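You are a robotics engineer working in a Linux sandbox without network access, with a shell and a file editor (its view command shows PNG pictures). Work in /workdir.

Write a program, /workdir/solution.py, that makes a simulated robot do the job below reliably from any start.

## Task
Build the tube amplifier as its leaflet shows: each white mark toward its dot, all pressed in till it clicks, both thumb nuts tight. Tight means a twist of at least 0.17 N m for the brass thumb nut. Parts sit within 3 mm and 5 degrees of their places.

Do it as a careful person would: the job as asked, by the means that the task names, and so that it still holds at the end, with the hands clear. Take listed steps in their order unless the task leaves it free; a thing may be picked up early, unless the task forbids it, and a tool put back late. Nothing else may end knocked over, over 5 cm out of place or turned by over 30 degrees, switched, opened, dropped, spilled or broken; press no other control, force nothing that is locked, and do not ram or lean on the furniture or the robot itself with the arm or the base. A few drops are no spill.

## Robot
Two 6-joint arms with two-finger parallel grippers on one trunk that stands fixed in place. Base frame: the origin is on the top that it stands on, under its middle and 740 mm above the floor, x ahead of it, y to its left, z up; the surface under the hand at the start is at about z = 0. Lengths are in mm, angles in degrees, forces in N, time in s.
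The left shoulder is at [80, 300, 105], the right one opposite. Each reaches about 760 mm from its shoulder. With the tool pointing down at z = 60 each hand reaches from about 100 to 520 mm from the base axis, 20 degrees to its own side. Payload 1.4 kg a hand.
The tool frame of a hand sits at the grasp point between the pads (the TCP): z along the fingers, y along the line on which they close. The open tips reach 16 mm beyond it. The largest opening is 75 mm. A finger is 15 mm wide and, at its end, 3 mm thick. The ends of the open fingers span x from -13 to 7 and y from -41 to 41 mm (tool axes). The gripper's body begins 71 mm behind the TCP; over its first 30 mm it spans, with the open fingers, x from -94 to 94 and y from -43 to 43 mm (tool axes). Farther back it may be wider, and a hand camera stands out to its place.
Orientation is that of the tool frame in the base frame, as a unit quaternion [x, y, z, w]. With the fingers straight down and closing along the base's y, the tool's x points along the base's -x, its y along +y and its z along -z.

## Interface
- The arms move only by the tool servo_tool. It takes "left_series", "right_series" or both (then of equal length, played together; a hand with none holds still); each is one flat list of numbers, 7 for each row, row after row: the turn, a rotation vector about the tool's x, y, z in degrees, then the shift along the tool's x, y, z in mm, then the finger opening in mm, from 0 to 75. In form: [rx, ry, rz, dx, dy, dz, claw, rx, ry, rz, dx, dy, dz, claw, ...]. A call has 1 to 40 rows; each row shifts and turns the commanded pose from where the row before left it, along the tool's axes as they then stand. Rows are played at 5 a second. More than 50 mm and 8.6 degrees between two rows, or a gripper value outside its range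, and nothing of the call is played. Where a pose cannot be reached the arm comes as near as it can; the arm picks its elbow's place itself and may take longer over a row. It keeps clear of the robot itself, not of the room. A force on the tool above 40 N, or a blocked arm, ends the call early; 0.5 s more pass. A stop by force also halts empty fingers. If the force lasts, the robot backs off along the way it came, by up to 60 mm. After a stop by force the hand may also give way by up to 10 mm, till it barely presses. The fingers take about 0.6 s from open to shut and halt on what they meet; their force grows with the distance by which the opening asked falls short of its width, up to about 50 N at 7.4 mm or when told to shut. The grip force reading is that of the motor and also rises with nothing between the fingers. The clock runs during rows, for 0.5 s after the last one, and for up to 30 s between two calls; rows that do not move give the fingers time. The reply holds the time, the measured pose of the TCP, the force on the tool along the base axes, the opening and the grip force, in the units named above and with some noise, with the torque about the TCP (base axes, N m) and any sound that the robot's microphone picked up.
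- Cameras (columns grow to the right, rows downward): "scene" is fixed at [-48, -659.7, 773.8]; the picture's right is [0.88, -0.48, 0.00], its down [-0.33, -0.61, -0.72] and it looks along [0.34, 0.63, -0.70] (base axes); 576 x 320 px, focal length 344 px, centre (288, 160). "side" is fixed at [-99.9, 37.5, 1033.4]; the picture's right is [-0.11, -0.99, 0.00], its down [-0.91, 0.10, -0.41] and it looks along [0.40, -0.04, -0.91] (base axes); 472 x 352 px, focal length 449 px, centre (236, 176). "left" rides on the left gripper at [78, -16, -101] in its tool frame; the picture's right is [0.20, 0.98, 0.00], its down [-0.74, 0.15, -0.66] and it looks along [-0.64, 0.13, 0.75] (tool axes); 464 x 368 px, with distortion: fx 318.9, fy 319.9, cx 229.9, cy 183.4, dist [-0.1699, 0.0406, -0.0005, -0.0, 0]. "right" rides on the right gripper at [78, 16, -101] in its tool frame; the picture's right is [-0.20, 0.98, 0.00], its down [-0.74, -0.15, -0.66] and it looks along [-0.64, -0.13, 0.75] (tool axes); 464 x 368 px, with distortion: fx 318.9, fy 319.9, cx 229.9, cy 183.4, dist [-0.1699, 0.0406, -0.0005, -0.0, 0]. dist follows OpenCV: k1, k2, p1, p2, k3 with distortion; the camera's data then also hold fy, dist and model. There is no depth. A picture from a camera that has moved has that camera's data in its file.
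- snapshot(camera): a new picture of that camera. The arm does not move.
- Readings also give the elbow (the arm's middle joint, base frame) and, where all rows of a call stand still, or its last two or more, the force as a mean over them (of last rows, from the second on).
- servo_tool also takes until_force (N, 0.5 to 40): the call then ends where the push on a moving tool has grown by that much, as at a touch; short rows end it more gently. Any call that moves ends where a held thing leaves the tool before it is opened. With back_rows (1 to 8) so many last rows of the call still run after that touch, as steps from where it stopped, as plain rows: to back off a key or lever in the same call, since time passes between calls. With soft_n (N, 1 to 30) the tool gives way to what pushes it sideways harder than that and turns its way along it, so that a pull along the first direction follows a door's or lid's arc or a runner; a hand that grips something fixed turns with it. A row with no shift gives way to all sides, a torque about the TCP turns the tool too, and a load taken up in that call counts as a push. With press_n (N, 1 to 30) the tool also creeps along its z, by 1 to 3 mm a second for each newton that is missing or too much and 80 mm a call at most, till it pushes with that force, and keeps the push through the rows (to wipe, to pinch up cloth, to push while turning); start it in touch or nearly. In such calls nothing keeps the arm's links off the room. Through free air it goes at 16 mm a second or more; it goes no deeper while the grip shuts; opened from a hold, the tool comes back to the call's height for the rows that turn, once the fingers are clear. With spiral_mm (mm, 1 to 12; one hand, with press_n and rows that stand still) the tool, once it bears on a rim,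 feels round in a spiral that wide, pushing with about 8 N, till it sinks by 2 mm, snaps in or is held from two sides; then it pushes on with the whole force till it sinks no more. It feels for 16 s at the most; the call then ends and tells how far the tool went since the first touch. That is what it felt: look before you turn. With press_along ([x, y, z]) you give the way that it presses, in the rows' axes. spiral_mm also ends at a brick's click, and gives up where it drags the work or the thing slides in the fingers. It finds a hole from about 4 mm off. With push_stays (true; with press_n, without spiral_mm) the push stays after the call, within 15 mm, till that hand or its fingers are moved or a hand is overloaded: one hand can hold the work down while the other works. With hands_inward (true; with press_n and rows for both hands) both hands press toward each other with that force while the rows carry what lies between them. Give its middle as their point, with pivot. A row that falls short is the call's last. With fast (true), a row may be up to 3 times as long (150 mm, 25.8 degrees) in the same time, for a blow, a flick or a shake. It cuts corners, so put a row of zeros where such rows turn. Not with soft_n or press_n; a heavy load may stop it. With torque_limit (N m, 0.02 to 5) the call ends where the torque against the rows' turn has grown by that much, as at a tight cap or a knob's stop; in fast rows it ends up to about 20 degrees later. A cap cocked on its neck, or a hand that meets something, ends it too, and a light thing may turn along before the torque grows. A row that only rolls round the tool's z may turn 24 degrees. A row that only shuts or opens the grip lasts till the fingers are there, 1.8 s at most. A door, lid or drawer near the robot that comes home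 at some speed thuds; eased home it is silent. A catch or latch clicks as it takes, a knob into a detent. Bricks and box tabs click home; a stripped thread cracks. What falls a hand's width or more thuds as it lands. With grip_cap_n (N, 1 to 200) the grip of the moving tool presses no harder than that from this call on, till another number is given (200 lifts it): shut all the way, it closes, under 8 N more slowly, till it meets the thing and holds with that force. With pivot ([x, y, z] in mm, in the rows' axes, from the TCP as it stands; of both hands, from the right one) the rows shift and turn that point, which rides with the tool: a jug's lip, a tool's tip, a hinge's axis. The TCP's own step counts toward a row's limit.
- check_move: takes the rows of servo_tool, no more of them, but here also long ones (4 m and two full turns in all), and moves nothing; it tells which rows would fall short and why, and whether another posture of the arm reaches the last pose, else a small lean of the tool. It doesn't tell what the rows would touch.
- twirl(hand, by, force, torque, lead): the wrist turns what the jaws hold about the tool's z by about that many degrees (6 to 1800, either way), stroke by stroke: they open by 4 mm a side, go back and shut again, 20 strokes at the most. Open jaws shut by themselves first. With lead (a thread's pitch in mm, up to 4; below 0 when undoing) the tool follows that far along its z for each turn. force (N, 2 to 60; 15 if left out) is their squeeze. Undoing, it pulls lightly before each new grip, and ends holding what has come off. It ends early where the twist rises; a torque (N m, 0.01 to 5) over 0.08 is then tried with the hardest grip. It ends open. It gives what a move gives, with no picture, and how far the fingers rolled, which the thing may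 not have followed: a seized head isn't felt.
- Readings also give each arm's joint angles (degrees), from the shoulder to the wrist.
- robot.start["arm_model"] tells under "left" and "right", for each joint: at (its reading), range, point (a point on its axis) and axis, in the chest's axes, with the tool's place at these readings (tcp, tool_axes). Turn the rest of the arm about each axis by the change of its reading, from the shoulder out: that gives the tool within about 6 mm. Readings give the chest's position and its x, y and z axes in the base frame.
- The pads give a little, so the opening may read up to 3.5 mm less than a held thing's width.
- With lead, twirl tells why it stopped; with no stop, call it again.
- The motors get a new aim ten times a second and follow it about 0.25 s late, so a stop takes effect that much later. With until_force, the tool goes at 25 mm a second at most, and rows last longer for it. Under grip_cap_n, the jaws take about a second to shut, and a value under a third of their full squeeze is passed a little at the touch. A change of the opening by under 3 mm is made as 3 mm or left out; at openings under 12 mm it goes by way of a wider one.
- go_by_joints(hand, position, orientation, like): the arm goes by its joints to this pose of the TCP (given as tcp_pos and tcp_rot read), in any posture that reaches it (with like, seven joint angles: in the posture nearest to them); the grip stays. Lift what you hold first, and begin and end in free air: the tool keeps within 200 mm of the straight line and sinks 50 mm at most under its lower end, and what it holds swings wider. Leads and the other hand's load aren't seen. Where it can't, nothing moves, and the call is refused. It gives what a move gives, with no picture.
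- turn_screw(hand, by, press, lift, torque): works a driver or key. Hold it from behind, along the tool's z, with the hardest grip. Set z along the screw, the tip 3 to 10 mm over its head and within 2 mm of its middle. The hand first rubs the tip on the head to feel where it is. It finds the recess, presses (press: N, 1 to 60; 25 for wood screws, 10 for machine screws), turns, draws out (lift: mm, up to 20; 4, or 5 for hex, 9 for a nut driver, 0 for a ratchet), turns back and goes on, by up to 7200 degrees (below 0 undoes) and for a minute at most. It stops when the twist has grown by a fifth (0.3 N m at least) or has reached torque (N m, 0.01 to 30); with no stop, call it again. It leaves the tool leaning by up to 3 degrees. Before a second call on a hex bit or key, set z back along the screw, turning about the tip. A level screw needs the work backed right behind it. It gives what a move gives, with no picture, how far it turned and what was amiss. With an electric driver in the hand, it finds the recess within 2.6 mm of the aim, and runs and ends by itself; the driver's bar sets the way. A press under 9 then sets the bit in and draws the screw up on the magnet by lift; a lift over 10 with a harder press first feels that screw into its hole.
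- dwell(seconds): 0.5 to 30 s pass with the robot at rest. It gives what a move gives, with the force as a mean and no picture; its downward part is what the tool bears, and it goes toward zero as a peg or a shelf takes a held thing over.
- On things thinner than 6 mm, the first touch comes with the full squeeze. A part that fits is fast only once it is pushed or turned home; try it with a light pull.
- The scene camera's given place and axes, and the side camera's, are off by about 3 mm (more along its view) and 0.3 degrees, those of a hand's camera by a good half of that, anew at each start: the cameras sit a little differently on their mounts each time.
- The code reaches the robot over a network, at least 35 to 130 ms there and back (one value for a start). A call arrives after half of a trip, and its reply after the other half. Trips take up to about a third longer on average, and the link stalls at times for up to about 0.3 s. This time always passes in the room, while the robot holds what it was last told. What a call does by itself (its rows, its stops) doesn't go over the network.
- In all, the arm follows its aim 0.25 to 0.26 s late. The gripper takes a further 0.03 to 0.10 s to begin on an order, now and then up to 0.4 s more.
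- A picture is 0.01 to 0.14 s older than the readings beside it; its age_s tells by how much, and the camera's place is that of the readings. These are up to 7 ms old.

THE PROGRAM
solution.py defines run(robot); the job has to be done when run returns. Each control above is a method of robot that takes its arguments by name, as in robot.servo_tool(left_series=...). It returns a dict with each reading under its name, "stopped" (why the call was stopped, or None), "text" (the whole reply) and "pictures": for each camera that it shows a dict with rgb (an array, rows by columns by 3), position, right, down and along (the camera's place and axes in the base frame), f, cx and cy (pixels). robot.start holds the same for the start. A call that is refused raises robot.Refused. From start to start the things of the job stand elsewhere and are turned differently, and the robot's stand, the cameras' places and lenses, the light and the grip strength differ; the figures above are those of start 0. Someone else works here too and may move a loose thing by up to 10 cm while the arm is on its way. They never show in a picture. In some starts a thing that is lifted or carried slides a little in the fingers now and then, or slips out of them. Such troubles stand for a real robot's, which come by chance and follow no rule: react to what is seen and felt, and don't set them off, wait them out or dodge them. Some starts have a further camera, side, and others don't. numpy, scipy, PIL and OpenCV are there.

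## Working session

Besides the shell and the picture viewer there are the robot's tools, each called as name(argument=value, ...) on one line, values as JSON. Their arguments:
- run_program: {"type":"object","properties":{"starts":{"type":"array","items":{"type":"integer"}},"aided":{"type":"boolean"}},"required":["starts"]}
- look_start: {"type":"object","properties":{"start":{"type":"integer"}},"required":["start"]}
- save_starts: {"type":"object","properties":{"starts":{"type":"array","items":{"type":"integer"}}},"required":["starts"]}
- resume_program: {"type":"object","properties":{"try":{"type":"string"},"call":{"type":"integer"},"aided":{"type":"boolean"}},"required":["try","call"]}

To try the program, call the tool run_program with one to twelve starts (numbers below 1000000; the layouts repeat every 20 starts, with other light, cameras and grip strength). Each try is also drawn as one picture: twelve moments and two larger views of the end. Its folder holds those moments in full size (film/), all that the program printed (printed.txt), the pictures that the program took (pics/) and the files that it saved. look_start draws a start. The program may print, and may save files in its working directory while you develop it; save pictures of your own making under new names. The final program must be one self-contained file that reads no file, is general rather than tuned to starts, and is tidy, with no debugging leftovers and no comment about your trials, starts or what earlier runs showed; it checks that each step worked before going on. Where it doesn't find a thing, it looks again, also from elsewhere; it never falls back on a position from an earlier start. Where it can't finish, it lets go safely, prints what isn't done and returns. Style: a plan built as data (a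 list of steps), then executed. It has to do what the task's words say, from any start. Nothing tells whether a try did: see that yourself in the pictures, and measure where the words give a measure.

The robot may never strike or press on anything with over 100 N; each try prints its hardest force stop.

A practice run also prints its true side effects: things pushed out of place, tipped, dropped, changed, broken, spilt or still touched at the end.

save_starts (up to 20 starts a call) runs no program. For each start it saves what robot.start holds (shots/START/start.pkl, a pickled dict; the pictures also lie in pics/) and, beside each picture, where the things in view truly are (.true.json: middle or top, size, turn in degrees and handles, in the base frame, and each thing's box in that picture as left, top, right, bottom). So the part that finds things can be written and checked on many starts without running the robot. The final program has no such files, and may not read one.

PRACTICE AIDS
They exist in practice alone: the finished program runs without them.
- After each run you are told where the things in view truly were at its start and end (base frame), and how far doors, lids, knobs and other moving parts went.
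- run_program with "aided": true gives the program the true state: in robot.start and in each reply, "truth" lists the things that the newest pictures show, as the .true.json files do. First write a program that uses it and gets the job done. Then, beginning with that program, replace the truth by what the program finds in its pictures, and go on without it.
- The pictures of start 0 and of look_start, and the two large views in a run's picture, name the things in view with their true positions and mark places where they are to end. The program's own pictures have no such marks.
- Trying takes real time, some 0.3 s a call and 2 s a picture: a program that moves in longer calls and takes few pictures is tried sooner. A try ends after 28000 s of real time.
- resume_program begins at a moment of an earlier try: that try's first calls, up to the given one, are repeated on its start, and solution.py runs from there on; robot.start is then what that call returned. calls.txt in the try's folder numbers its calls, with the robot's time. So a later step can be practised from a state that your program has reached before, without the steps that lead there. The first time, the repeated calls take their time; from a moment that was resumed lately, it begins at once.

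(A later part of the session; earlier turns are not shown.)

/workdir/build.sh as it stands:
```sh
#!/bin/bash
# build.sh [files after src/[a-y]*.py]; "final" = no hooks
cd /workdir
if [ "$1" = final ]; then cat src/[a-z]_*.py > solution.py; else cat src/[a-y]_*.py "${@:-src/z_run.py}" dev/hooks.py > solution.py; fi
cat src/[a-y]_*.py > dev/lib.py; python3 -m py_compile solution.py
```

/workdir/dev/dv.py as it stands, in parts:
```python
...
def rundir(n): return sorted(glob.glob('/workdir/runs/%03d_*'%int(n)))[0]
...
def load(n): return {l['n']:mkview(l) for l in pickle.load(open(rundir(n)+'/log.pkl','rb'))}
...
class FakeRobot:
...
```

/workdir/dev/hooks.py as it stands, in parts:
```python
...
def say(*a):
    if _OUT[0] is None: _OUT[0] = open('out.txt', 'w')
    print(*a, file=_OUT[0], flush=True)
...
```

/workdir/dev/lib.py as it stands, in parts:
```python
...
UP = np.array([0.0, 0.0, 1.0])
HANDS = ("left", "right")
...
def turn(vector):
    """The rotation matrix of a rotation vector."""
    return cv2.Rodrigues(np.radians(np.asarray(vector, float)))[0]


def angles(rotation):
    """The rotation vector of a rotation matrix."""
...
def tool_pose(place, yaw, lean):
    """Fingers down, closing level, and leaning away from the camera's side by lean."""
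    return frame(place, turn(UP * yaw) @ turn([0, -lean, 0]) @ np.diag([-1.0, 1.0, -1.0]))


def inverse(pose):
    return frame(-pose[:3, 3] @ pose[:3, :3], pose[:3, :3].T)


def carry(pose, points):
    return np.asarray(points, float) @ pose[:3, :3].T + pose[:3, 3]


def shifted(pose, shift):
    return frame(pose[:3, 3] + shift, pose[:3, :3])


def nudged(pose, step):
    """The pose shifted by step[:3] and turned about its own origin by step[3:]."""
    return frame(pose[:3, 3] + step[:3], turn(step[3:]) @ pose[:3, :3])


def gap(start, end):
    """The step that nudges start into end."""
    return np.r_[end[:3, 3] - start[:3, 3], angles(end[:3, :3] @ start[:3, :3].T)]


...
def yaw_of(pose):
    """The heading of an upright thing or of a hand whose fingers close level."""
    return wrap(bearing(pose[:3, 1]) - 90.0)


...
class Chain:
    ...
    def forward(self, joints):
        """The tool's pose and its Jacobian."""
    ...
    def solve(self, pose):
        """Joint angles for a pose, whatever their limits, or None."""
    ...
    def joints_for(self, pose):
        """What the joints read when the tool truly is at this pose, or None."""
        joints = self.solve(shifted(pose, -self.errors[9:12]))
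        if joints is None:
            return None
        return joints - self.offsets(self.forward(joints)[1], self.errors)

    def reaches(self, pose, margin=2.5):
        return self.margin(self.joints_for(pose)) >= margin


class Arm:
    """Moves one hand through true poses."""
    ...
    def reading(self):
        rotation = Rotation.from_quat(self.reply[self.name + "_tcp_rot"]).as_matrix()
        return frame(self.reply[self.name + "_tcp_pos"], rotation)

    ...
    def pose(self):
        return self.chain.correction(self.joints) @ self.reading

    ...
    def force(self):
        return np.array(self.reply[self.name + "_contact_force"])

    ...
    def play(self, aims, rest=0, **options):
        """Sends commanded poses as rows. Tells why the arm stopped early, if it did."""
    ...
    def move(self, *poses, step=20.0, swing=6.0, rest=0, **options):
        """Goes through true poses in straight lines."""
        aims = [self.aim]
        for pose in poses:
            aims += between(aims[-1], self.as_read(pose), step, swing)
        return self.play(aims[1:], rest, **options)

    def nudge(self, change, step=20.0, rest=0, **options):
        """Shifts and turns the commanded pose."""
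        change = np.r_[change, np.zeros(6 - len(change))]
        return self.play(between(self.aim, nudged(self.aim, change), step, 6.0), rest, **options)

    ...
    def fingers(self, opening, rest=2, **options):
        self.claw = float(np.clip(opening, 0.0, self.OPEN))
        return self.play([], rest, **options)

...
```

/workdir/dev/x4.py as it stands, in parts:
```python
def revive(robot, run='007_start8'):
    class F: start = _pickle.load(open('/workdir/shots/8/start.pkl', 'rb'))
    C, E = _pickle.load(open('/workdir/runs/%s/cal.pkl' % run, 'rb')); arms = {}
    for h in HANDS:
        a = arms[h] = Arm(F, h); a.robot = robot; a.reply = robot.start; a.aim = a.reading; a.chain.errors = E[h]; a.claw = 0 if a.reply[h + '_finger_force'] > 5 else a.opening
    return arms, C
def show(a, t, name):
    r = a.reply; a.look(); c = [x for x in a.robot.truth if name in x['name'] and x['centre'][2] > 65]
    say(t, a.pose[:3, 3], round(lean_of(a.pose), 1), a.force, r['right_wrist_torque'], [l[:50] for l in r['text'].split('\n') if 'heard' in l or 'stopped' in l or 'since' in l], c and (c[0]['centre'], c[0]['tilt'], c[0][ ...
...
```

resume_program(try="007_start8", call=101, aided=true)

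```text
start 8: the program crashed; ended at 149 s after 9 calls; force stops 0; side effects: tube cap1 is still touched; picture: runs/011_start8/film.png
truly, at the start (base frame, mm): amplifier chassis middle [355.0, -30.0, 97.0], turned -90.0 degrees; guard bar middle [203.0, -30.0, 24.0], turned -90.0 degrees; output transformer middle [420.0, 348.0, 47.0], turned -73.0 degrees; can capacitor middle [420.0, 273.0, 49.0], turned -87.0 degrees; red-based power tube middle [420.0, 198.0, 58.0], turned -101.0 degrees; control knob middle [265.0, 348.0, 20.0], turned -115.0 degrees; output transformer middle [420.0, -333.0, 47.0], turned -68.0 degrees; can capacitor middle [420.0, -408.0, 49.0], turned -82.0 degrees; red-based power tube middle [420.0, -258.0, 58.0], turned -96.0 degrees; control knob middle [265.0, -408.0, 20.0], turned -110.0 degrees; black-based rectifier tube middle [345.0, -258.0, 64.0], turned -63.0 degrees; small tube middle [345.0, 198.0, 37.0], turned -77.0 degrees; tube shield middle [265.0, 273.0, 36.0], turned -91.0 degrees; small tube middle [345.0, 273.0, 37.0], turned -105.0 degrees; tube shield middle [265.0, -333.0, 36.0], turned -119.0 degrees; small tube middle [345.0, -333.0, 37.0], turned -72.0 degrees
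truly, at the end (base frame, mm): amplifier chassis middle [355.0, -30.0, 97.0], turned -90.0 degrees; guard bar middle [203.0, -30.0, 24.0], turned -90.0 degrees; output transformer middle [420.0, 348.0, 47.0], turned -73.0 degrees; can capacitor middle [420.0, 273.0, 49.0], turned -87.0 degrees; output transformer middle [426.0, -142.0, 102.0], turned -88.0 degrees; can capacitor middle [418.0, -70.0, 102.0], turned -91.0 degrees; red-based power tube middle [420.0, -258.0, 58.0], turned -96.0 degrees; control knob middle [265.0, -408.0, 20.0], turned -110.0 degrees; black-based rectifier tube middle [345.0, -258.0, 64.0], turned -63.0 degrees; tube shield middle [265.0, 273.0, 36.0], turned -91.0 degrees; small tube middle [345.0, 273.0, 37.0], turned -105.0 degrees; tube shield middle [265.0, -333.0, 36.0], turned -119.0 degrees; small tube middle [345.0, -333.0, 37.0], turned -72.0 degrees; tube shield middle [265.0, 198.0, 36.0], turned -86.0 degrees; brass thumb nut middle [265.0, -258.0, 17.0], turned 90.0 degrees; brass thumb nut middle [205.0, -258.0, 17.0], turned 90.0 degrees
Traceback (most recent call last):
  File "solution.py", line 710, in run
    try: _run(r)
         ~~~~^^^
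  File "solution.py", line 673, in run
    a.play([], 8, press_n=f, press_along=down, push_stays=True); show(a, f, 'capac')
    ~~~~~~^^^^^^^^^^^^^^^^^^^^^^^^^^^^^^^^^^^^^^^^^^^^^^^^^^^^^
  File "solution.py", line 247, in play
    self.reply = self.robot.servo_tool(**series, **options)
                 ~~~~~~~~~~~~~~~~~~~~~^^^^^^^^^^^^^^^^^^^^^
  File "solution.py", line 696, in call
    print(s.n, r['t'], name[:5], h, len(k.get(h + '_series', [])) // 7, {a: (np.round(b, 2).tolist()) for a, b in k.items() if 'series' not in a and a != 'hand'}, r[h + '_tcp_pos'], 'F', r[h + '_contact_force'], 'M', r[h + '_wrist_torque'], 'g', r[h + '_opening'], r[h + '_finger_force'], *extra, file=s.calls, flush=True)
                                                                             ~~~~~~~~^^^^^^
numpy._core._exceptions._UFuncOutputCastingError: Cannot cast ufunc 'multiply' output from dtype('float64') to dtype('bool') with casting rule 'same_kind'
```

```bash
cd /workdir; cat runs/011*/out.txt
```

```text
open [406.7 -75.9 122.1] 24.4 [0.9 0.1 1. ] [-0.02, -0.02, -0.03] [] ([418.0, -71.0, 102.0], 2, [64.0, 141.0]) aim-read [ 0.  -0.8  0.8 -0.1  0.1 -0. ]
over [408.2 -77.1 162.5] 24.0 [ 1.2 -0.1  1.7] [0.02, 0.03, 0.0] [] ([418.0, -71.0, 102.0], 2, [64.0, 141.0]) aim-read [ 0.4 -1.9  1.1 -0.5 -0.2 -0. ]
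real 11 calls 9
```

```bash
cd /workdir; sed -i 's/(np.round(b, 2).tolist())/(np.round(np.array(b, float), 2).tolist())/' dev/hooks.py; ./build.sh dev/x0.py dev/x4.py
```

```text
(no output)
```

resume_program(try="007_start8", call=101, aided=true)

```text
start 8: the program ran to its end; ended at 156 s after 17 calls; force stops 0; side effects: tube cap1 is still touched; picture: runs/012_start8/film.png
truly, at the start (base frame, mm): amplifier chassis middle [355.0, -30.0, 97.0], turned -90.0 degrees; guard bar middle [203.0, -30.0, 24.0], turned -90.0 degrees; output transformer middle [420.0, 348.0, 47.0], turned -73.0 degrees; can capacitor middle [420.0, 273.0, 49.0], turned -87.0 degrees; red-based power tube middle [420.0, 198.0, 58.0], turned -101.0 degrees; control knob middle [265.0, 348.0, 20.0], turned -115.0 degrees; output transformer middle [420.0, -333.0, 47.0], turned -68.0 degrees; can capacitor middle [420.0, -408.0, 49.0], turned -82.0 degrees; red-based power tube middle [420.0, -258.0, 58.0], turned -96.0 degrees; control knob middle [265.0, -408.0, 20.0], turned -110.0 degrees; black-based rectifier tube middle [345.0, -258.0, 64.0], turned -63.0 degrees; small tube middle [345.0, 198.0, 37.0], turned -77.0 degrees; tube shield middle [265.0, 273.0, 36.0], turned -91.0 degrees; small tube middle [345.0, 273.0, 37.0], turned -105.0 degrees; tube shield middle [265.0, -333.0, 36.0], turned -119.0 degrees; small tube middle [345.0, -333.0, 37.0], turned -72.0 degrees
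truly, at the end (base frame, mm): amplifier chassis middle [355.0, -30.0, 97.0], turned -90.0 degrees; guard bar middle [203.0, -30.0, 24.0], turned -90.0 degrees; output transformer middle [420.0, 348.0, 47.0], turned -73.0 degrees; can capacitor middle [420.0, 273.0, 49.0], turned -87.0 degrees; red-based power tube middle [420.0, 198.0, 58.0], turned -101.0 degrees; output transformer middle [426.0, -142.0, 102.0], turned -88.0 degrees; can capacitor middle [413.0, -70.0, 100.0], turned -83.0 degrees; red-based power tube middle [420.0, -258.0, 58.0], turned -96.0 degrees; control knob middle [265.0, -408.0, 20.0], turned -110.0 degrees; black-based rectifier tube middle [345.0, -258.0, 64.0], turned -63.0 degrees; small tube middle [345.0, 198.0, 37.0], turned -77.0 degrees; tube shield middle [265.0, 273.0, 36.0], turned -91.0 degrees; small tube middle [345.0, 273.0, 37.0], turned -105.0 degrees; tube shield middle [265.0, -333.0, 36.0], turned -119.0 degrees; small tube middle [345.0, -333.0, 37.0], turned -72.0 degrees; tube shield middle [265.0, 198.0, 36.0], turned -86.0 degrees
```

```bash
cd /workdir; cat runs/012*/out.txt
```

```text
open [406.7 -75.9 122.1] 24.4 [0.9 0.1 1. ] [-0.02, -0.02, -0.03] [] ([418.0, -71.0, 102.0], 2, [64.0, 141.0]) aim-read [ 0.  -0.8  0.8 -0.1  0.1 -0. ]
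over [408.5 -77.1 162.4] 24.1 [0.8 1.4 0.1] [0.02, 0.01, -0.02] [] ([418.0, -71.0, 102.0], 2, [64.0, 141.0]) aim-read [ 0.  -1.7  1.8 -0.5  0.2  0. ]
6 [408.4 -76.8 154.6] 24.9 [0.8 0.8 5.5] [-0.03, 0.13, 0.0] [] ([418.0, -70.0, 102.0], 1, [64.0, 141.0]) aim-read [0. 0. 0. 0. 0. 0.]
12 [416.2 -75.6 152. ] 28.1 [ 0.8 -0.3  9.5] [-0.11, 0.16, 0.03] [] ([422.0, -70.0, 102.0], 9, [62.0, 142.0]) aim-read [0. 0. 0. 0. 0. 0.]
18 [421.6 -73.6 149.5] 31.2 [-1.3 -0.3 13.6] [-0.19, 0.08, 0.0] [] ([422.0, -70.0, 102.0], 9, [62.0, 142.0]) aim-read [0. 0. 0. 0. 0. 0.]
24 [442.4 -69.4 108.9] 34.3 [7.3 2.7 8.1] [-0.13, 0.29, 0.0] ['heard: snap'] ([415.0, -70.0, 99.0], 3, [60.0, 138.0]) aim-read [0. 0. 0. 0. 0. 0.]
end [420.6 -74.  133.4] 21.4 [9.2 3.4 0.2] [0.01, -0.08, -0.01] [] ([413.0, -70.0, 100.0], 7, [60.0, 140.0]) aim-read [-13.1  -3.3  34.3   1.   -2.6   0.4]
real 33 calls 17
```

```bash
cd /workdir; cat > dev/x5.py <<'EOF'
def run(robot):
    arms = {h: Arm(robot, h) for h in HANDS}; D = []; rng = np.random.default_rng(1)
    def rec(a): D.append((a.name, a.aim.copy(), a.reading, a.joints, a.force, np.array(a.reply[a.name + '_wrist_torque'])))
    a = arms['right']; a.move(tool_pose([370, -296, 170], 0, 10), tool_pose([260, -290, 200], 0, 14)); a.claw = 0
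    for i in range(40):
        a.move(nudged(tool_pose([260, -290, 180], 0, 16), rng.normal(size=6) * [8, 8, 8, 3, 3, 3]), rest=1); rec(a)
    for p, yaw, lean in (([200, -340, 26], 0, 22), ([200, -340, 26], 40, 13)):
        P = tool_pose(p, yaw, lean); a.move(shifted(P, UP * 30), shifted(P, UP * 5), rest=1)
        for i in range(14):
            a.nudge([0, 0, -2], rest=1); rec(a); say(a.reading[:3, 3], a.force, gap(a.reading, a.aim))
            if a.force[2] > 22: break
        a.move(shifted(P, UP * 30))
    _pickle.dump(D, open('d.pkl', 'wb'))
EOF
./build.sh dev/x5.py
```

```text
(no output)
```

run_program(starts=[8], aided=true)

```text
start 8: the program ran to its end; ended at 81 s after 73 calls; force stops 0; side effects: none; picture: runs/013_start8/film.png
truly, at the start (base frame, mm): amplifier chassis middle [355.0, -30.0, 97.0], turned -90.0 degrees; guard bar middle [203.0, -30.0, 24.0], turned -90.0 degrees; output transformer middle [420.0, 348.0, 47.0], turned -73.0 degrees; can capacitor middle [420.0, 273.0, 49.0], turned -87.0 degrees; red-based power tube middle [420.0, 198.0, 58.0], turned -101.0 degrees; control knob middle [265.0, 348.0, 20.0], turned -115.0 degrees; output transformer middle [420.0, -333.0, 47.0], turned -68.0 degrees; can capacitor middle [420.0, -408.0, 49.0], turned -82.0 degrees; red-based power tube middle [420.0, -258.0, 58.0], turned -96.0 degrees; control knob middle [265.0, -408.0, 20.0], turned -110.0 degrees; black-based rectifier tube middle [345.0, -258.0, 64.0], turned -63.0 degrees; small tube middle [345.0, 198.0, 37.0], turned -77.0 degrees; tube shield middle [265.0, 273.0, 36.0], turned -91.0 degrees; small tube middle [345.0, 273.0, 37.0], turned -105.0 degrees; tube shield middle [265.0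, -333.0, 36.0], turned -119.0 degrees; small tube middle [345.0, -333.0, 37.0], turned -72.0 degrees
truly, at the end (base frame, mm): amplifier chassis middle [355.0, -30.0, 97.0], turned -90.0 degrees; guard bar middle [203.0, -30.0, 24.0], turned -90.0 degrees; output transformer middle [420.0, 348.0, 47.0], turned -73.0 degrees; can capacitor middle [420.0, 273.0, 49.0], turned -87.0 degrees; red-based power tube middle [420.0, 198.0, 58.0], turned -101.0 degrees; control knob middle [265.0, 348.0, 20.0], turned -115.0 degrees; output transformer middle [420.0, -333.0, 47.0], turned -68.0 degrees; can capacitor middle [420.0, -408.0, 49.0], turned -82.0 degrees; red-based power tube middle [420.0, -258.0, 58.0], turned -96.0 degrees; control knob middle [265.0, -408.0, 20.0], turned -110.0 degrees; black-based rectifier tube middle [345.0, -258.0, 64.0], turned -63.0 degrees; small tube middle [345.0, 198.0, 37.0], turned -77.0 degrees; tube shield middle [265.0, 273.0, 36.0], turned -91.0 degrees; small tube middle [345.0, 273.0, 37.0], turned -105.0 degrees; tube shield middle [265.0, -333.0, 36.0], turned -119.0 degrees; small tube middle [345.0, -333.0, 37.0], turned -72.0 degrees
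```

```bash
cd /workdir/dev; cat ../runs/013*/out.txt; cat > k1.py <<'EOF'
from dv import *
D=pickle.load(open(rundir(sys.argv[1])+'/d.pkl','rb')); a=Arm(FakeRobot(8),'right'); X=[];Y=[]
for h,aim,rd,q,F,M in D:
    J=a.chain.forward(q)[1]; dq=np.linalg.solve(J,gap(rd,aim)); tau=np.degrees(J[:3]).T@F/1000+J[3:].T@M
    X.append(dq);Y.append(tau)
X=np.array(X);Y=np.array(Y)
for sl in(slice(0,40),slice(40,None)):
  for j in range(6):
    k,b=np.polyfit(np.radians(X[sl,j]),Y[sl,j],1); print(j+1,'K %.1f b %.2f res %.2f  dq range'%(k,b,np.std(Y[sl,j]-k*np.radians(X[sl,j])-b)),np.percentile(X[sl,j],[3,25,50,75,97]))
print(a.chain.points,a.chain.axes,a.chain.tool)
EOF
python3 k1.py 13
```

```text
[ 225.4 -321.   103.3] [ 0.1 -0.1  0.7] [-25.4 -19.  -74.3  -0.5  -2.    1.5]
[ 225.4 -321.   103.3] [ 0.5  0.7 -0.3] [-25.4 -19.  -76.3  -0.5  -2.    1.5]
[ 225.5 -320.7  103.2] [ 0.1  0.1 -0.1] [-25.5 -19.3 -78.2  -0.5  -2.    1.5]
[ 225.4 -320.7  103.2] [ 1.  -0.1  0.2] [-25.4 -19.3 -80.2  -0.4  -2.    1.7]
[ 225.4 -320.7  103.2] [0.5 0.  0.8] [-25.4 -19.3 -82.2  -0.4  -2.    1.7]
[ 225.4 -320.7  103.2] [0.3 0.3 0.7] [-25.4 -19.3 -84.2  -0.4  -2.    1.7]
[ 225.4 -320.7  103.1] [1.  0.  0.7] [-25.4 -19.3 -86.1  -0.4  -2.    1.7]
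[ 225.4 -320.7  103.1] [0.8 0.1 1.1] [-25.4 -19.3 -88.1  -0.4  -2.    1.7]
[ 225.4 -320.7  103.1] [0.5 0.  1. ] [-25.4 -19.3 -90.1  -0.4  -2.    1.7]
[ 225.4 -320.7  103.1] [-0.3  0.   0.5] [-25.4 -19.3 -92.1  -0.4  -2.    1.7]
[ 225.4 -320.7  103.1] [0.9 0.7 0.6] [-25.4 -19.3 -94.1  -0.4  -2.    1.7]
[ 225.4 -320.7  103. ] [1. 0. 1.] [-25.4 -19.3 -96.   -0.4  -2.    1.7]
[ 225.3 -320.7  103. ] [0.3 0.5 0.6] [-25.3 -19.3 -98.   -0.4  -2.    1.7]
[ 225.3 -320.7  103. ] [-0.1  0.6  0.1] [ -25.3  -19.3 -100.    -0.4   -2.     1.7]
[ 226.5 -320.3  127.8] [ 0.7 -1.1  1. ] [-26.5 -19.7 -98.8  -0.8  -2.    1.4]
[ 226.2 -320.4  126. ] [1.1 0.1 0.1] [-26.2 -19.6 -99.   -0.8  -2.    1.4]
[ 226.4 -320.4  123.7] [ 0.6 -1.3  0.2] [-26.4 -19.6 -98.7  -0.8  -2.    1.4]
[ 226.  -319.8  122.1] [ 0.4 -0.3  0.7] [-26.  -20.2 -99.1  -0.7  -2.    1.4]
[ 226.7 -320.4  120.6] [ 0.8 -0.1  1. ] [-26.7 -19.6 -99.6  -0.8  -2.    1.4]
[ 226.2 -320.1  117.9] [ 0.4 -0.5  0.4] [-26.2 -19.9 -98.9  -0.7  -2.    1.4]
[ 225.7 -320.3  116.3] [0.5 0.2 0. ] [-25.7 -19.7 -99.3  -0.8  -2.1   1.4]
[ 225.6 -320.2  114.2] [ 0.8 -0.8  1.7] [-25.6 -19.8 -99.2  -0.8  -2.    1.4]
[ 225.7 -320.4  112.1] [0.7 0.1 0.3] [-25.7 -19.6 -99.1  -0.8  -2.    1.4]
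[ 225.3 -320.3  110.4] [ 1.4 -0.4  0.7] [-25.3 -19.7 -99.4  -0.8  -2.1   1.5]
[ 225.7 -320.4  108.8] [0.9 0.1 0.8] [-25.7 -19.6 -99.8  -0.8  -2.    1.4]
[ 225.4 -319.9  107.1] [ 1.6 -0.2  0.7] [ -25.4  -20.1 -100.1   -0.8   -2.1    1.4]
[ 226.1 -319.9  104.8] [-0.5 -0.8 -0.2] [-26.1 -20.1 -99.8  -0.7  -1.8   1.3]
[ 226.1 -319.6  103.3] [ 0.6 -1.   0.1] [ -26.1  -20.4 -100.3   -0.8   -1.8    1.4]
real 57 calls 73
1 K -0.9 b -0.02 res 0.14  dq range [-0.56 -0.18 -0.03  0.16  0.53]
2 K 24.7 b 0.09 res 0.18  dq range [-0.59 -0.3  -0.14  0.07  0.31]
3 K -69.7 b 0.26 res 0.51  dq range [-0.47 -0.03  0.27  0.42  0.69]
4 K 26.1 b 0.05 res 0.31  dq range [-0.69 -0.43 -0.18  0.16  0.34]
5 K 0.6 b 0.01 res 0.11  dq range [-0.69 -0.36  0.04  0.24  0.5 ]
6 K -0.4 b -0.00 res 0.05  dq range [-0.48 -0.17 -0.    0.21  0.6 ]
1 K -2.6 b -0.36 res 0.07  dq range [-8.64 -8.63 -7.62 -6.63 -6.57]
2 K 0.4 b 0.01 res 0.07  dq range [-9.31 -9.13 -8.99 -8.34 -7.36]
3 K -1.2 b 0.26 res 0.19  dq range [21.33 24.06 26.95 27.32 27.9 ]
4 K 0.9 b 0.13 res 0.12  dq range [-20.24 -19.84 -19.29 -16.5  -13.97]
5 K 1.8 b 0.07 res 0.06  dq range [-3.36 -3.36 -1.85 -0.45 -0.41]
6 K -1.7 b -0.27 res 0.02  dq range [-9.75 -9.74 -8.9  -8.14 -8.08]
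[[  59.9 -300.    64. ]
 [  79.9 -299.9  104.9]
 [ 196.2 -299.2  341.9]
 [ 447.8 -297.6  360. ]
 [ 485.6 -297.4  285.2]
 [ 445.3 -297.3  250.8]] [[ 0.    0.    1.  ]
 [-0.01  1.    0.  ]
 [-0.01  1.    0.  ]
 [-0.01  1.    0.  ]
 [-1.   -0.01  0.02]
 [-0.02  0.01 -1.  ]] [[  -1.     -0.     -0.02  398.3 ]
 [  -0.      1.      0.01 -296.1 ]
 [   0.02    0.01   -1.    120.8 ]
 [   0.      0.      0.      1.  ]]
```

```bash
cd /workdir; sed -n '41,44p;57,59p' runs/013*/io.txt | cut -c1-600; cd dev; python3 - <<'EOF'
from dv import *
a=Arm(FakeRobot(8),'right')
for p in ([225,-320,103],[200,-340,60],[200,-340,26],[205,-258,26],[205,-258,60],[265,-408,30]):
    print(p,a.chain.joints_for(tool_pose(p,0,22)))
EOF
```

```text
41 47.0 servo right 3 {} [262.2, -290.0, 170.8] F [-0.4, -0.6, 1.1] M [-0.04, 0.02, 0.0] g 0.0 39.6
42 48.6 servo right 10 {} [225.0, -320.9, 103.8] F [2.8, 1.3, 2.3] M [-0.03, 0.11, -0.07] g 0.0 40.0 right hand out of reach, approached as far as the arm can: row 5 (row 5: the arm would meet the robot's body; short by 17.0 mm and 1.0 degrees)
43 49.6 servo right 2 {} [225.4, -321.0, 103.3] F [0.1, -0.1, 0.7] M [-0.01, 0.02, -0.01] g 0.0 40.1
44 50.5 servo right 2 {} [225.4, -321.0, 103.3] F [0.5, 0.7, -0.3] M [-0.03, 0.04, -0.01] g 0.0 39.9
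57 63.4 servo right 3 {} [227.1, -321.9, 153.6] F [-0.8, 0.9, -2.8] M [0.0, -0.06, -0.05] g 0.0 40.0
58 65.9 servo right 10 {} [226.3, -320.2, 129.6] F [-0.9, -0.5, -0.9] M [0.0, 0.05, 0.0] g 0.0 40.4
59 66.9 servo right 2 {} [226.5, -320.3, 127.8] F [0.7, -1.1, 1.0] M [-0.01, -0.02, 0.01] g 0.0 40.3
[225, -320, 103] [ -7.92 -35.61 134.17  59.64  87.04  -7.36]
[200, -340, 60] [-18.63 -41.1  145.78  54.37  83.13 -17.37]
[200, -340, 26] [-18.63 -40.15 153.24  45.96  83.13 -17.37]
[205, -258, 26] [ 18.78 -38.37 152.66  44.79  96.93  17.5 ]
[205, -258, 60] [ 18.78 -39.52 145.27  53.32  96.93  17.5 ]
[265, -408, 30] [-30.46 -14.73 139.31  36.22  79.05 -28.61]
```

```bash
cd /workdir
cat > dev/x5.py <<'EOF'
def run(robot):
    arms = {h: Arm(robot, h) for h in HANDS}; D = []; rng = np.random.default_rng(1); S = []
    def rec(a): D.append((a.name, a.aim.copy(), a.reading, a.joints, a.force, np.array(a.reply[a.name + '_wrist_torque'])))
    a = arms['right']; a.move(tool_pose([370, -296, 170], 0, 10), tool_pose([260, -290, 200], 0, 14)); a.claw = 0
    def check(*poses):
        rows = []; p = a.aim
        for q in poses: s = inverse(p) @ q; rows += [*angles(s[:3, :3]), *s[:3, 3], 50]; p = q
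        return robot.check_move(right_series=[float(x) for x in rows])
    while len(S) < 150:
        P = tool_pose([rng.uniform(150, 270), rng.uniform(-420, -100), rng.uniform(20, 200)], rng.uniform(-100, 100), rng.uniform(0, 45))
        if not a.chain.reaches(P) or np.linalg.norm(carry(P, [78, 16, -101]) - [80, -300, 105]) > 130: continue
        r = check(tool_pose([280, -280, 120], yaw_of(P) / 2, 20), P); S.append((P, r['text']))
        if len(S) < 5: say(list(r), r['text'])
    for p, yaw, lean in (([275, -60, 78], 0, 22), ([272, -60, 78], 45, 13), ([272, -60, 78], 20, 5)):
        P = tool_pose(p, yaw, lean); a.move(tool_pose([240, -100, 170], yaw, lean), shifted(P, UP * 30), shifted(P, UP * 8), rest=1)
        for i in range(22):
            a.nudge([0, 0, -2], rest=1); rec(a); say(a.reading[:3, 3], a.force, gap(a.reading, a.aim))
            if a.force[2] > 22 or np.linalg.norm(a.reading[:2, 3] - p[:2]) > 12: break
        a.move(shifted(P, UP * 50))
    _pickle.dump(D, open('d.pkl', 'wb')); _pickle.dump(S, open('s.pkl', 'wb'))
EOF
./build.sh dev/x5.py
```

```text
(no output)
```

run_program(starts=[8], aided=true)

```text
start 8: the program ran to its end; ended at 90 s after 223 calls; force stops 0; side effects: none; picture: runs/014_start8/film.png
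truly, at the start (base frame, mm): amplifier chassis middle [355.0, -30.0, 97.0], turned -90.0 degrees; guard bar middle [203.0, -30.0, 24.0], turned -90.0 degrees; output transformer middle [420.0, 348.0, 47.0], turned -73.0 degrees; can capacitor middle [420.0, 273.0, 49.0], turned -87.0 degrees; red-based power tube middle [420.0, 198.0, 58.0], turned -101.0 degrees; control knob middle [265.0, 348.0, 20.0], turned -115.0 degrees; output transformer middle [420.0, -333.0, 47.0], turned -68.0 degrees; can capacitor middle [420.0, -408.0, 49.0], turned -82.0 degrees; red-based power tube middle [420.0, -258.0, 58.0], turned -96.0 degrees; control knob middle [265.0, -408.0, 20.0], turned -110.0 degrees; black-based rectifier tube middle [345.0, -258.0, 64.0], turned -63.0 degrees; small tube middle [345.0, 198.0, 37.0], turned -77.0 degrees; tube shield middle [265.0, 273.0, 36.0], turned -91.0 degrees; small tube middle [345.0, 273.0, 37.0], turned -105.0 degrees; tube shield middle [265.0, -333.0, 36.0], turned -119.0 degrees; small tube middle [345.0, -333.0, 37.0], turned -72.0 degrees
truly, at the end (base frame, mm): amplifier chassis middle [355.0, -30.0, 97.0], turned -90.0 degrees; guard bar middle [203.0, -30.0, 24.0], turned -90.0 degrees; output transformer middle [420.0, 348.0, 47.0], turned -73.0 degrees; can capacitor middle [420.0, 273.0, 49.0], turned -87.0 degrees; red-based power tube middle [420.0, 198.0, 58.0], turned -101.0 degrees; control knob middle [265.0, 348.0, 20.0], turned -115.0 degrees; output transformer middle [420.0, -333.0, 47.0], turned -68.0 degrees; can capacitor middle [420.0, -408.0, 49.0], turned -82.0 degrees; red-based power tube middle [420.0, -258.0, 58.0], turned -96.0 degrees; control knob middle [265.0, -408.0, 20.0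], turned -110.0 degrees; black-based rectifier tube middle [345.0, -258.0, 64.0], turned -63.0 degrees; small tube middle [345.0, 198.0, 37.0], turned -77.0 degrees; tube shield middle [265.0, 273.0, 36.0], turned -91.0 degrees; small tube middle [345.0, 273.0, 37.0], turned -105.0 degrees; tube shield middle [265.0, -333.0, 36.0], turned -119.0 degrees; small tube middle [345.0, -333.0, 37.0], turned -72.0 degrees
```

```bash
cd /workdir/dev; cat ../runs/014*/out.txt | cut -c1-400
```

```text
['stopped', 'text', 'every row is in reach', 'truth', 'pictures'] every row is in reach
['stopped', 'text', 'every row is in reach', 'truth', 'pictures'] every row is in reach
['stopped', 'text', 'every row is in reach', 'truth', 'pictures'] every row is in reach
['stopped', 'text', 'every row is in reach', 'truth', 'pictures'] every row is in reach
[274.3 -59.7  86.3] [ 0.  -0.2 -0.3] [ 0.7 -0.3 -2.3 -0.2 -0.1 -0. ]
[274.8 -59.7  84.4] [-0.7 -0.3  0.9] [ 0.2 -0.3 -2.4 -0.2 -0.1 -0. ]
[274.8 -59.2  83.4] [ 1.3 -0.9  0.7] [ 0.2 -0.8 -3.4 -0.3  0.  -0.1]
[274.8 -59.1  82.5] [-1.2  0.8  2.5] [ 0.2 -0.9 -4.5 -0.3  0.  -0.1]
[274.9 -58.8  82.4] [0.7 0.8 3.2] [ 0.1 -1.2 -6.4 -0.3  0.  -0.1]
[276.  -57.8  81.1] [1.8 0.7 2.3] [-1.  -2.2 -7.1 -0.3  0.1 -0.1]
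[275.8 -58.3  79.3] [-0.4  1.7  6.6] [-0.8 -1.7 -7.3 -0.5  0.3 -0.1]
[275.6 -58.1  79.2] [-0.1  0.9  6.4] [-0.6 -1.9 -9.2 -0.4  0.3 -0.2]
[275.7 -58.3  79.1] [-0.8  0.1  7.4] [ -0.7  -1.7 -11.1  -0.7   0.4  -0.1]
[275.6 -58.3  79. ] [0.  1.5 9.1] [ -0.6  -1.7 -13.   -0.7   0.4  -0.1]
[275.6 -58.3  78.9] [-0.2  0.6  9.7] [ -0.6  -1.7 -14.9  -0.7   0.4  -0.1]
[276.  -58.6  78.8] [ 0.1  1.4 12.7] [ -1.   -1.4 -16.8  -0.8   0.4  -0.3]
[275.9 -58.3  78.8] [-0.1  0.1 13.6] [ -0.9  -1.7 -18.8  -0.9   0.6  -0.3]
[275.9 -58.4  78.7] [-1.1  0.4 14. ] [ -0.9  -1.6 -20.7  -1.1   0.8  -0.4]
[275.8 -58.3  78.6] [-1.9 -0.1 14.6] [ -0.8  -1.7 -22.6  -1.1   0.8  -0.4]
[275.8 -58.3  78.5] [-1.3  0.5 16.8] [ -0.8  -1.7 -24.5  -1.1   0.8  -0.4]
[276.  -58.5  78.4] [-0.8  0.6 17.2] [ -1.   -1.5 -26.4  -1.1   0.8  -0.6]
[275.9 -58.7  78.3] [-2.6 -1.3 17.4] [ -0.9  -1.3 -28.3  -1.6   1.4  -0.6]
[276.1 -58.9  78. ] [-3.9 -1.6 17.6] [ -1.1  -1.1 -30.   -1.6   1.4  -0.7]
[275.9 -58.8  78. ] [-2.6 -1.5 18.8] [ -0.9  -1.2 -32.   -1.6   1.5  -0.7]
[275.9 -58.7  77.9] [-3.7 -1.1 21.7] [ -0.9  -1.3 -33.9  -1.6   1.5  -0.7]
[275.9 -58.7  77.7] [-2.9 -2.2 23.3] [ -0.9  -1.3 -35.7  -1.6   1.5  -0.7]
[273.4 -61.4  86.4] [ 0.  -0.5  1. ] [-1.4  1.4 -2.4  0.   0.3 -0.1]
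[273.6 -61.3  83.1] [ 0.  -0.7 -0.3] [-1.6  1.3 -1.1  0.2  0.3 -0.2]
[273.5 -61.2  80.8] [0.4 0.9 1.8] [-1.5  1.2 -0.8  0.2  0.3 -0. ]
[274.3 -60.6  79.6] [-0.1  0.7  0.5] [-2.3  0.6 -1.6  0.1  0.2 -0.2]
[273.7 -60.4  78.2] [-0.4 -1.5  1.6] [-1.7  0.4 -2.2  0.1  0.2 -0.2]
[273.8 -60.6  78.1] [-0.2  0.   3.7] [-1.8  0.6 -4.1  0.1  0.2 -0.2]
[273.6 -60.5  78.2] [0.1 0.1 4.4] [-1.6  0.5 -6.2  0.1  0.3 -0.2]
[273.8 -60.6  78. ] [1.  0.9 4.6] [-1.8  0.6 -8.   0.1  0.3 -0.2]
[273.9 -60.8  78. ] [0.  0.8 6.9] [ -1.9   0.8 -10.   -0.    0.5  -0.1]
[274.1 -61.   77.8] [0.  0.8 7.2] [ -2.1   1.  -11.8  -0.2   0.6  -0.1]
[273.7 -60.8  77.7] [0.8 0.6 9.7] [ -1.7   0.8 -13.7  -0.4   0.8   0. ]
[273.7 -60.7  77.5] [ 0.8 -0.5  9. ] [ -1.7   0.7 -15.5  -0.4   0.8   0. ]
[273.8 -60.9  77.5] [ 0.1 -0.6 11.6] [ -1.8   0.9 -17.5  -0.5   1.    0. ]
[274.  -61.   77.4] [ 0.3  0.  14.1] [ -2.    1.  -19.4  -0.5   1.    0. ]
[273.9 -60.9  77.3] [ 0.4  0.8 14.5] [ -1.9   0.9 -21.3  -0.5   1.    0. ]
[273.8 -61.1  77.2] [ 1.   0.9 15.7] [ -1.8   1.1 -23.2  -0.5   1.    0. ]
[273.8 -61.1  77.1] [ 0.4  0.3 16.3] [ -1.8   1.1 -25.1  -0.6   1.    0. ]
[273.7 -60.9  77. ] [-0.3  1.  16.6] [ -1.7   0.9 -27.   -0.6   1.    0. ]
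[273.5 -61.1  76.9] [-0.7 -0.3 17.6] [ -1.5   1.1 -28.9  -1.1   1.3  -0. ]
[273.9 -61.4  76.8] [-0.9 -0.2 20.2] [ -1.9   1.4 -30.8  -1.    1.4   0.1]
[273.8 -61.4  76.7] [-1.6 -1.1 19.2] [ -1.8   1.4 -32.7  -1.2   1.4  -0. ]
[273.7 -61.4  76.7] [-2.3 -2.  20.3] [ -1.7   1.4 -34.7  -1.4   1.7  -0. ]
[271.8 -59.5  88.1] [ 0.4 -0.7  0.5] [ 0.2 -0.5 -4.1 -0.3 -0.  -0.1]
[272.3 -59.4  85.9] [0.2 1.2 1. ] [-0.3 -0.6 -3.9 -0.3 -0.  -0.1]
[273.  -58.9  83.9] [-0.4 -0.1  0.3] [-1.  -1.1 -3.9 -0.3 -0.  -0.1]
[272.3 -59.9  81.3] [-1.  -0.1  0.7] [-0.3 -0.1 -3.3 -0.3 -0.2 -0.1]
[272.6 -59.5  80. ] [-0.9  0.   0.7] [-0.6 -0.5 -4.  -0.3 -0.  -0.1]
[271.7 -60.1  77.3] [-1.2 -0.3  0.2] [ 0.3  0.1 -3.3 -0.1 -0.1 -0.1]
[271.8 -59.5  76.6] [1.3 2.1 3.5] [ 0.2 -0.5 -4.6 -0.3 -0.  -0.1]
[272.2 -59.7  76.4] [ 0.4 -0.1  3. ] [-0.2 -0.3 -6.4 -0.3 -0.2  0. ]
[272.  -59.5  76.3] [1.5 1.  5.6] [-0.  -0.5 -8.3 -0.3 -0.  -0.1]
[272.1 -59.6  76.2] [0.9 0.7 7.4] [ -0.1  -0.4 -10.2  -0.3  -0.   -0.1]
[272.2 -59.7  76.1] [2.8 2.2 8.5] [ -0.2  -0.3 -12.1  -0.3  -0.    0. ]
[272.2 -60.   76.2] [2.2 2.4 9.7] [ -0.2  -0.  -14.2  -0.3  -0.    0. ]
[272.2 -60.   76.1] [ 3.2  3.  11.6] [ -0.2  -0.  -16.1  -0.3  -0.    0. ]
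[272.2 -60.   76. ] [ 3.1  2.6 13.5] [ -0.2  -0.  -18.   -0.4   0.    0. ]
[272.2 -60.   75.9] [ 2.3  2.6 14.6] [ -0.2  -0.  -19.9  -0.6   0.3   0. ]
[272.1 -60.1  75.8] [ 2.4  2.1 14. ] [ -0.1   0.1 -21.8  -0.7   0.2   0. ]
[271.7 -60.   75.8] [-0.5  0.8 14.6] [  0.3  -0.  -23.8  -1.3   0.9  -0. ]
[272.  -60.2  75.7] [ 1.   1.1 15.8] [ -0.    0.2 -25.7  -1.3   0.9  -0. ]
[271.7 -59.7  75.4] [ 0.9  0.3 16.8] [  0.3  -0.3 -27.4  -1.4   1.   -0.1]
[271.8 -59.7  75.3] [ 0.4  0.1 16.8] [  0.2  -0.3 -29.3  -1.4   1.   -0.1]
[271.6 -59.7  75.2] [ 0.9 -0.5 18.5] [  0.4  -0.3 -31.2  -1.5   1.1  -0.1]
[271.8 -59.7  75.1] [ 0.7  0.3 19. ] [  0.2  -0.3 -33.1  -1.5   1.1  -0.1]
real 157 calls 223
```

```bash
cd /workdir/dev; cat > k1.py <<'EOF'
from dv import *
D=pickle.load(open(rundir(14)+'/d.pkl','rb')); a=Arm(FakeRobot(8),'right'); X=[];Y=[]
for h,aim,rd,q,F,M in D:
    qq=a.chain.solve(rd); J=a.chain.forward(qq)[1]; dq=a.chain.solve(aim)-qq; tau=np.degrees(J[:3]).T@F/1000+J[3:].T@M
    X.append(dq);Y.append(tau)
X=np.array(X);Y=np.array(Y)
for j in range(6):
    k,b=np.polyfit(np.radians(X[:,j]),Y[:,j],1); print(j+1,'K %.1f b %.2f res %.2f  dq range'%(k,b,np.std(Y[:,j]-k*np.radians(X[:,j])-b)),np.percentile(X[:,j],[3,25,50,75,97]))
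for i in range(0,len(X),4): print(X[i],Y[i])
S=pickle.load(open(rundir(14)+'/s.pkl','rb')); print({t[:25]+'..'+t[-90:-40] for P,t in S}.__len__(),[t for P,t in S if 'every' not in t][:2])
rows=[]
for P,t in S:
    c=carry(P,[78,16,-101]); q=a.chain.solve(P); u=turn(UP*q[0])@turn([0,q[1],0])@UP; sh=np.array([60,-300,105])+turn(UP*q[0])@[20,0,0]; r=c-sh; al=np.clip(r@u,0,264)
    rows.append((np.linalg.norm(r-al*u),np.hypot(c[0]-60,c[1]+300),c[2],np.hypot(*(P[:2,3]-[60,-300])),P[2,3],'every' not in t,'body' in t))
rows=np.array(sorted(rows)); bad=rows[:,5]>0; print(bad.sum()); print(rows[bad][-14:]); print(rows[~bad][:8])
EOF
python3 k1.py
```

```text
1 K -48.0 b 0.14 res 0.22  dq range [-0.09 -0.01  0.1   0.15  0.24]
2 K -89.5 b -0.74 res 0.67  dq range [-0.02  0.27  0.97  2.25  3.61]
3 K -85.2 b 0.49 res 0.38  dq range [0.24 1.   2.12 3.03 3.66]
4 K -1.3 b -0.13 res 0.27  dq range [-5.15 -3.91 -2.52 -0.9  -0.29]
5 K -8.0 b -0.02 res 0.10  dq range [-0.36 -0.2   0.14  0.23  0.3 ]
6 K -8.5 b 0.03 res 0.04  dq range [-0.02  0.08  0.2   0.34  0.63]
[-0.01  0.23  0.28 -0.4   0.22 -0.03] [-0.06  0.13  0.17  0.08  0.04 -0.01]
[-0.04  0.31  1.12 -1.17  0.2  -0.03] [ 0.02 -0.89 -1.1  -0.26  0.05 -0.01]
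[-0.02  0.81  1.6  -1.63  0.16  0.08] [ 0.21 -2.16 -1.89 -0.08 -0.03 -0.01]
[-0.01  1.48  2.62 -2.96  0.15  0.26] [ 0.04 -3.96 -3.69 -0.32  0.17 -0.02]
[ 0.    2.26  3.49 -4.24  0.15  0.56] [ 0.31 -5.01 -4.68 -0.43  0.05  0.  ]
[-0.09  3.61  3.67 -4.86 -0.02  0.63] [ 0.64 -6.24 -5.09  0.12 -0.02 -0.07]
[ 0.17  0.03  0.15 -0.15 -0.26  0.28] [ 0.15 -0.56 -0.73 -0.25 -0.03 -0.04]
[ 0.12  0.27  1.11 -1.19 -0.2   0.37] [-0.   -1.24 -1.1   0.   -0.04  0.01]
[ 0.16  1.21  1.72 -2.13 -0.26  0.21] [-0.1  -2.79 -2.68 -0.22  0.07  0.02]
[ 0.14  1.79  2.81 -3.59 -0.36  0.21] [ 0.09 -4.1  -3.79 -0.15 -0.03 -0.01]
[ 0.2   2.99  3.17 -4.42 -0.18  0.29] [ 0.09 -5.   -4.23  0.11 -0.01  0.01]
[ 0.02  0.21  0.67 -0.71  0.23  0.07] [-0.24 -0.15 -0.06  0.06  0.13 -0.04]
[ 0.12  0.12  0.77 -0.71  0.23  0.17] [ 0.23 -0.2   0.01  0.17 -0.15  0.01]
[ 0.05  0.38  1.42 -1.64  0.23  0.09] [-0.15 -1.66 -1.71 -0.25 -0.02  0.02]
[ 0.14  0.79  2.71 -3.32  0.23  0.07] [-0.15 -3.44 -3.74 -0.67 -0.07  0.09]
[ 0.06  2.55  2.35 -3.32  0.2   0.04] [ 0.34 -4.18 -3.29  0.35 -0.35 -0.01]
[ 0.03  3.24  3.21 -4.56  0.25  0.12] [-0.35 -5.32 -4.21  0.4  -0.05 -0.  ]
34 ["right hand would fall short: row 2 (row 2: the arm would meet the robot's body; short by 37.0 mm and 5.0 degrees; no clear posture reaches the last pose from here; it does with the tool turned by [-8.0, 13.0, 0.0] degrees about the base axes)", "right hand would fall short: row 2 (row 2: the arm would meet the robot's body; short by 84.0 mm and 7.0 degrees; no clear posture reaches the last pose from here; it does with the tool turned by [28.0, 10.0, 6.0] degrees about the base axes)"]
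37
[[ 64.29  65.49 151.18 183.07  99.55   1.     1.  ]
 [ 68.56  75.35  82.   134.15  29.59   1.     1.  ]
 [ 73.22  88.   103.74 122.61  71.4    1.     1.  ]
 [ 78.17  86.73  73.18 110.87  47.56   1.     1.  ]
 [ 79.85  97.94  97.7  201.82  48.5    1.     1.  ]
 [ 80.32  89.6  126.71 102.46  84.13   1.     1.  ]
 [ 92.32 100.87  69.69 128.74  33.64   1.     1.  ]
 [ 92.55  76.67 193.26  97.04 100.69   1.     1.  ]
 [ 94.83  96.87 141.18 107.27  74.87   1.     1.  ]
 [ 96.53 109.24  87.54 124.84  37.59   1.     1.  ]
 [100.34 104.05  53.71 146.4   33.03   1.     1.  ]
 [103.37 107.44  54.04 167.9   31.39   1.     1.  ]
 [112.61 113.67 151.45 105.93  81.06   1.     1.  ]
 [117.35 123.26 143.48 129.49  65.16   1.     1.  ]]
[[ 52.54  28.56 200.24 109.57 101.46   0.     0.  ]
 [ 58.56  56.36 149.16 150.31  86.01   0.     0.  ]
 [ 63.01  72.15 135.48 158.73  56.58   0.     0.  ]
 [ 65.09  49.84 162.51 152.7  126.85   0.     0.  ]
 [ 67.85  41.2  193.47 117.24 117.51   0.     0.  ]
 [ 67.92  43.61 176.95 164.82 133.97   0.     0.  ]
 [ 67.94  43.21 194.51 127.75 113.38   0.     0.  ]
 [ 70.49  50.28 175.45 157.23 128.5    0.     0.  ]]
```

```bash
cd /workdir/dev; cat > k2.py <<'EOF'
from dv import *
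D=pickle.load(open(rundir(14)+'/d.pkl','rb')); a=Arm(FakeRobot(8),'right')
for i in (13,17,21,35,39,43,57,61,65):
    h,aim,rd,q,F,M=D[i]; qq=a.chain.solve(rd); J=a.chain.forward(qq)[1]; dq=a.chain.solve(aim)-qq
    tip=rd[:3,:3]@[7,0,16]; Jt=J[:3]+np.radians(np.cross(J[3:].T,tip)).T
    out=[]
    for k4 in(3,5,10,20,40):
        Ci=np.diag(1/np.array([80,80,80,k4,10,10.])); lam=np.linalg.solve(Jt@Ci@Jt.T,Jt@dq); e=Ci@Jt.T@lam
        out.append((k4,round(float(e[1:4].sum()),1),np.round(-lam*np.radians(1)**2*1000,1).tolist()))
    print(i,'obs',round(dq[1:4].sum(),1),F,out)
EOF
python3 k2.py
```

```text
13 obs 1.5 [-1.1  0.4 14. ] [(3, 2.0, [-2.0, -1.1, 11.5]), (5, 2.1, [-2.2, -1.4, 11.7]), (10, 2.2, [-2.8, -1.9, 12.1]), (20, 2.3, [-3.6, -2.8, 12.8]), (40, 2.6, [-5.0, -4.3, 13.8])]
17 obs 2.3 [-2.6 -1.3 17.4] [(3, 2.5, [-2.9, -1.8, 15.9]), (5, 2.6, [-3.3, -2.2, 16.2]), (10, 2.7, [-4.0, -3.0, 16.8]), (20, 3.0, [-5.4, -4.4, 17.8]), (40, 3.3, [-7.5, -6.5, 19.4])]
21 obs 2.4 [-2.9 -2.2 23.3] [(3, 3.0, [-3.8, -2.3, 20.3]), (5, 3.0, [-4.2, -2.8, 20.6]), (10, 3.2, [-5.3, -3.9, 21.4]), (20, 3.5, [-7.1, -5.8, 22.8]), (40, 4.0, [-9.9, -8.7, 25.0])]
35 obs 1.0 [ 0.3  0.  14.1] [(3, 1.6, [-0.4, -1.0, 10.8]), (5, 1.6, [-0.6, -1.3, 11.0]), (10, 1.7, [-1.1, -1.8, 11.4]), (20, 1.9, [-2.0, -2.9, 12.2]), (40, 2.1, [-3.5, -4.5, 13.5])]
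39 obs 1.2 [-0.3  1.  16.6] [(3, 2.1, [-0.7, -1.3, 15.1]), (5, 2.1, [-1.0, -1.7, 15.4]), (10, 2.2, [-1.8, -2.5, 16.0]), (20, 2.4, [-3.2, -4.1, 17.2]), (40, 2.7, [-5.4, -6.5, 19.2])]
43 obs 2.2 [-2.3 -2.  20.3] [(3, 2.5, [-1.2, -2.0, 19.5]), (5, 2.6, [-1.7, -2.5, 19.9]), (10, 2.7, [-2.7, -3.6, 20.8]), (20, 3.0, [-4.5, -5.6, 22.4]), (40, 3.4, [-7.5, -9.0, 25.0])]
57 obs 0.3 [ 3.1  2.6 13.5] [(3, 1.4, [0.7, -0.1, 9.6]), (5, 1.4, [0.5, -0.3, 9.8]), (10, 1.5, [0.1, -0.8, 10.2]), (20, 1.6, [-0.7, -1.7, 11.0]), (40, 1.8, [-2.0, -3.2, 12.2])]
61 obs 1.6 [ 1.   1.1 15.8] [(3, 1.9, [0.8, -0.4, 13.8]), (5, 1.9, [0.5, -0.7, 14.0]), (10, 2.0, [-0.1, -1.4, 14.6]), (20, 2.2, [-1.3, -2.8, 15.7]), (40, 2.5, [-3.2, -4.9, 17.5])]
65 obs 1.9 [ 0.7  0.3 19. ] [(3, 2.3, [0.9, -0.5, 17.7]), (5, 2.4, [0.5, -0.9, 18.1]), (10, 2.5, [-0.3, -1.9, 18.9]), (20, 2.8, [-1.9, -3.6, 20.3]), (40, 3.2, [-4.4, -6.4, 22.6])]
```

```bash
cd /workdir
python3 - <<'EOF'
s=open('/workdir/dev/x4.py').read()
s=s[:s.index('def run')]
s+='''
def loaded(a, aim, point, force):
    q = a.chain.solve(aim); P, J = a.chain.forward(q)
    torque = np.degrees(J[:3]).T @ force / 1000 + J[3:].T @ np.cross(point, force) / 1000
    return a.chain.forward(q + np.degrees(torque / [85, 85, 85, 8, 8, 8]))[0]
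'''
open('/workdir/dev/x4.py','w').write(s)
EOF
cat > dev/x6.py <<'EOF'
def run(robot):
    arms, C = revive(robot); a = arms['right']; base = a.reading; down = a.reading[:3, :3] @ a.pose[:3, :3].T @ -UP
    off = a.pose[:3, 3] - carry(C, [60, -40, 14.6 + 3 + 46]); say(off, down)
    last = 0
    for f in (6, 12, 16, 20, 24, 28, 32, 36):
        a.play([loaded(a, base, down * 50, down * g) for g in np.arange(last + 2, f + 1, 2)], 1); last = f; show(a, f, 'capac')
        if 'snap' in a.reply['text'] or a.reply['stopped']: break
    a.play([loaded(a, base, down * 50, down * g) for g in np.arange(last, -1, -4)], 1); show(a, 'off', 'capac')
    a.fingers(48, 3); show(a, 'open', 'capac')
EOF
./build.sh dev/x0.py dev/x4.py dev/x6.py
```

```text
(no output)
```

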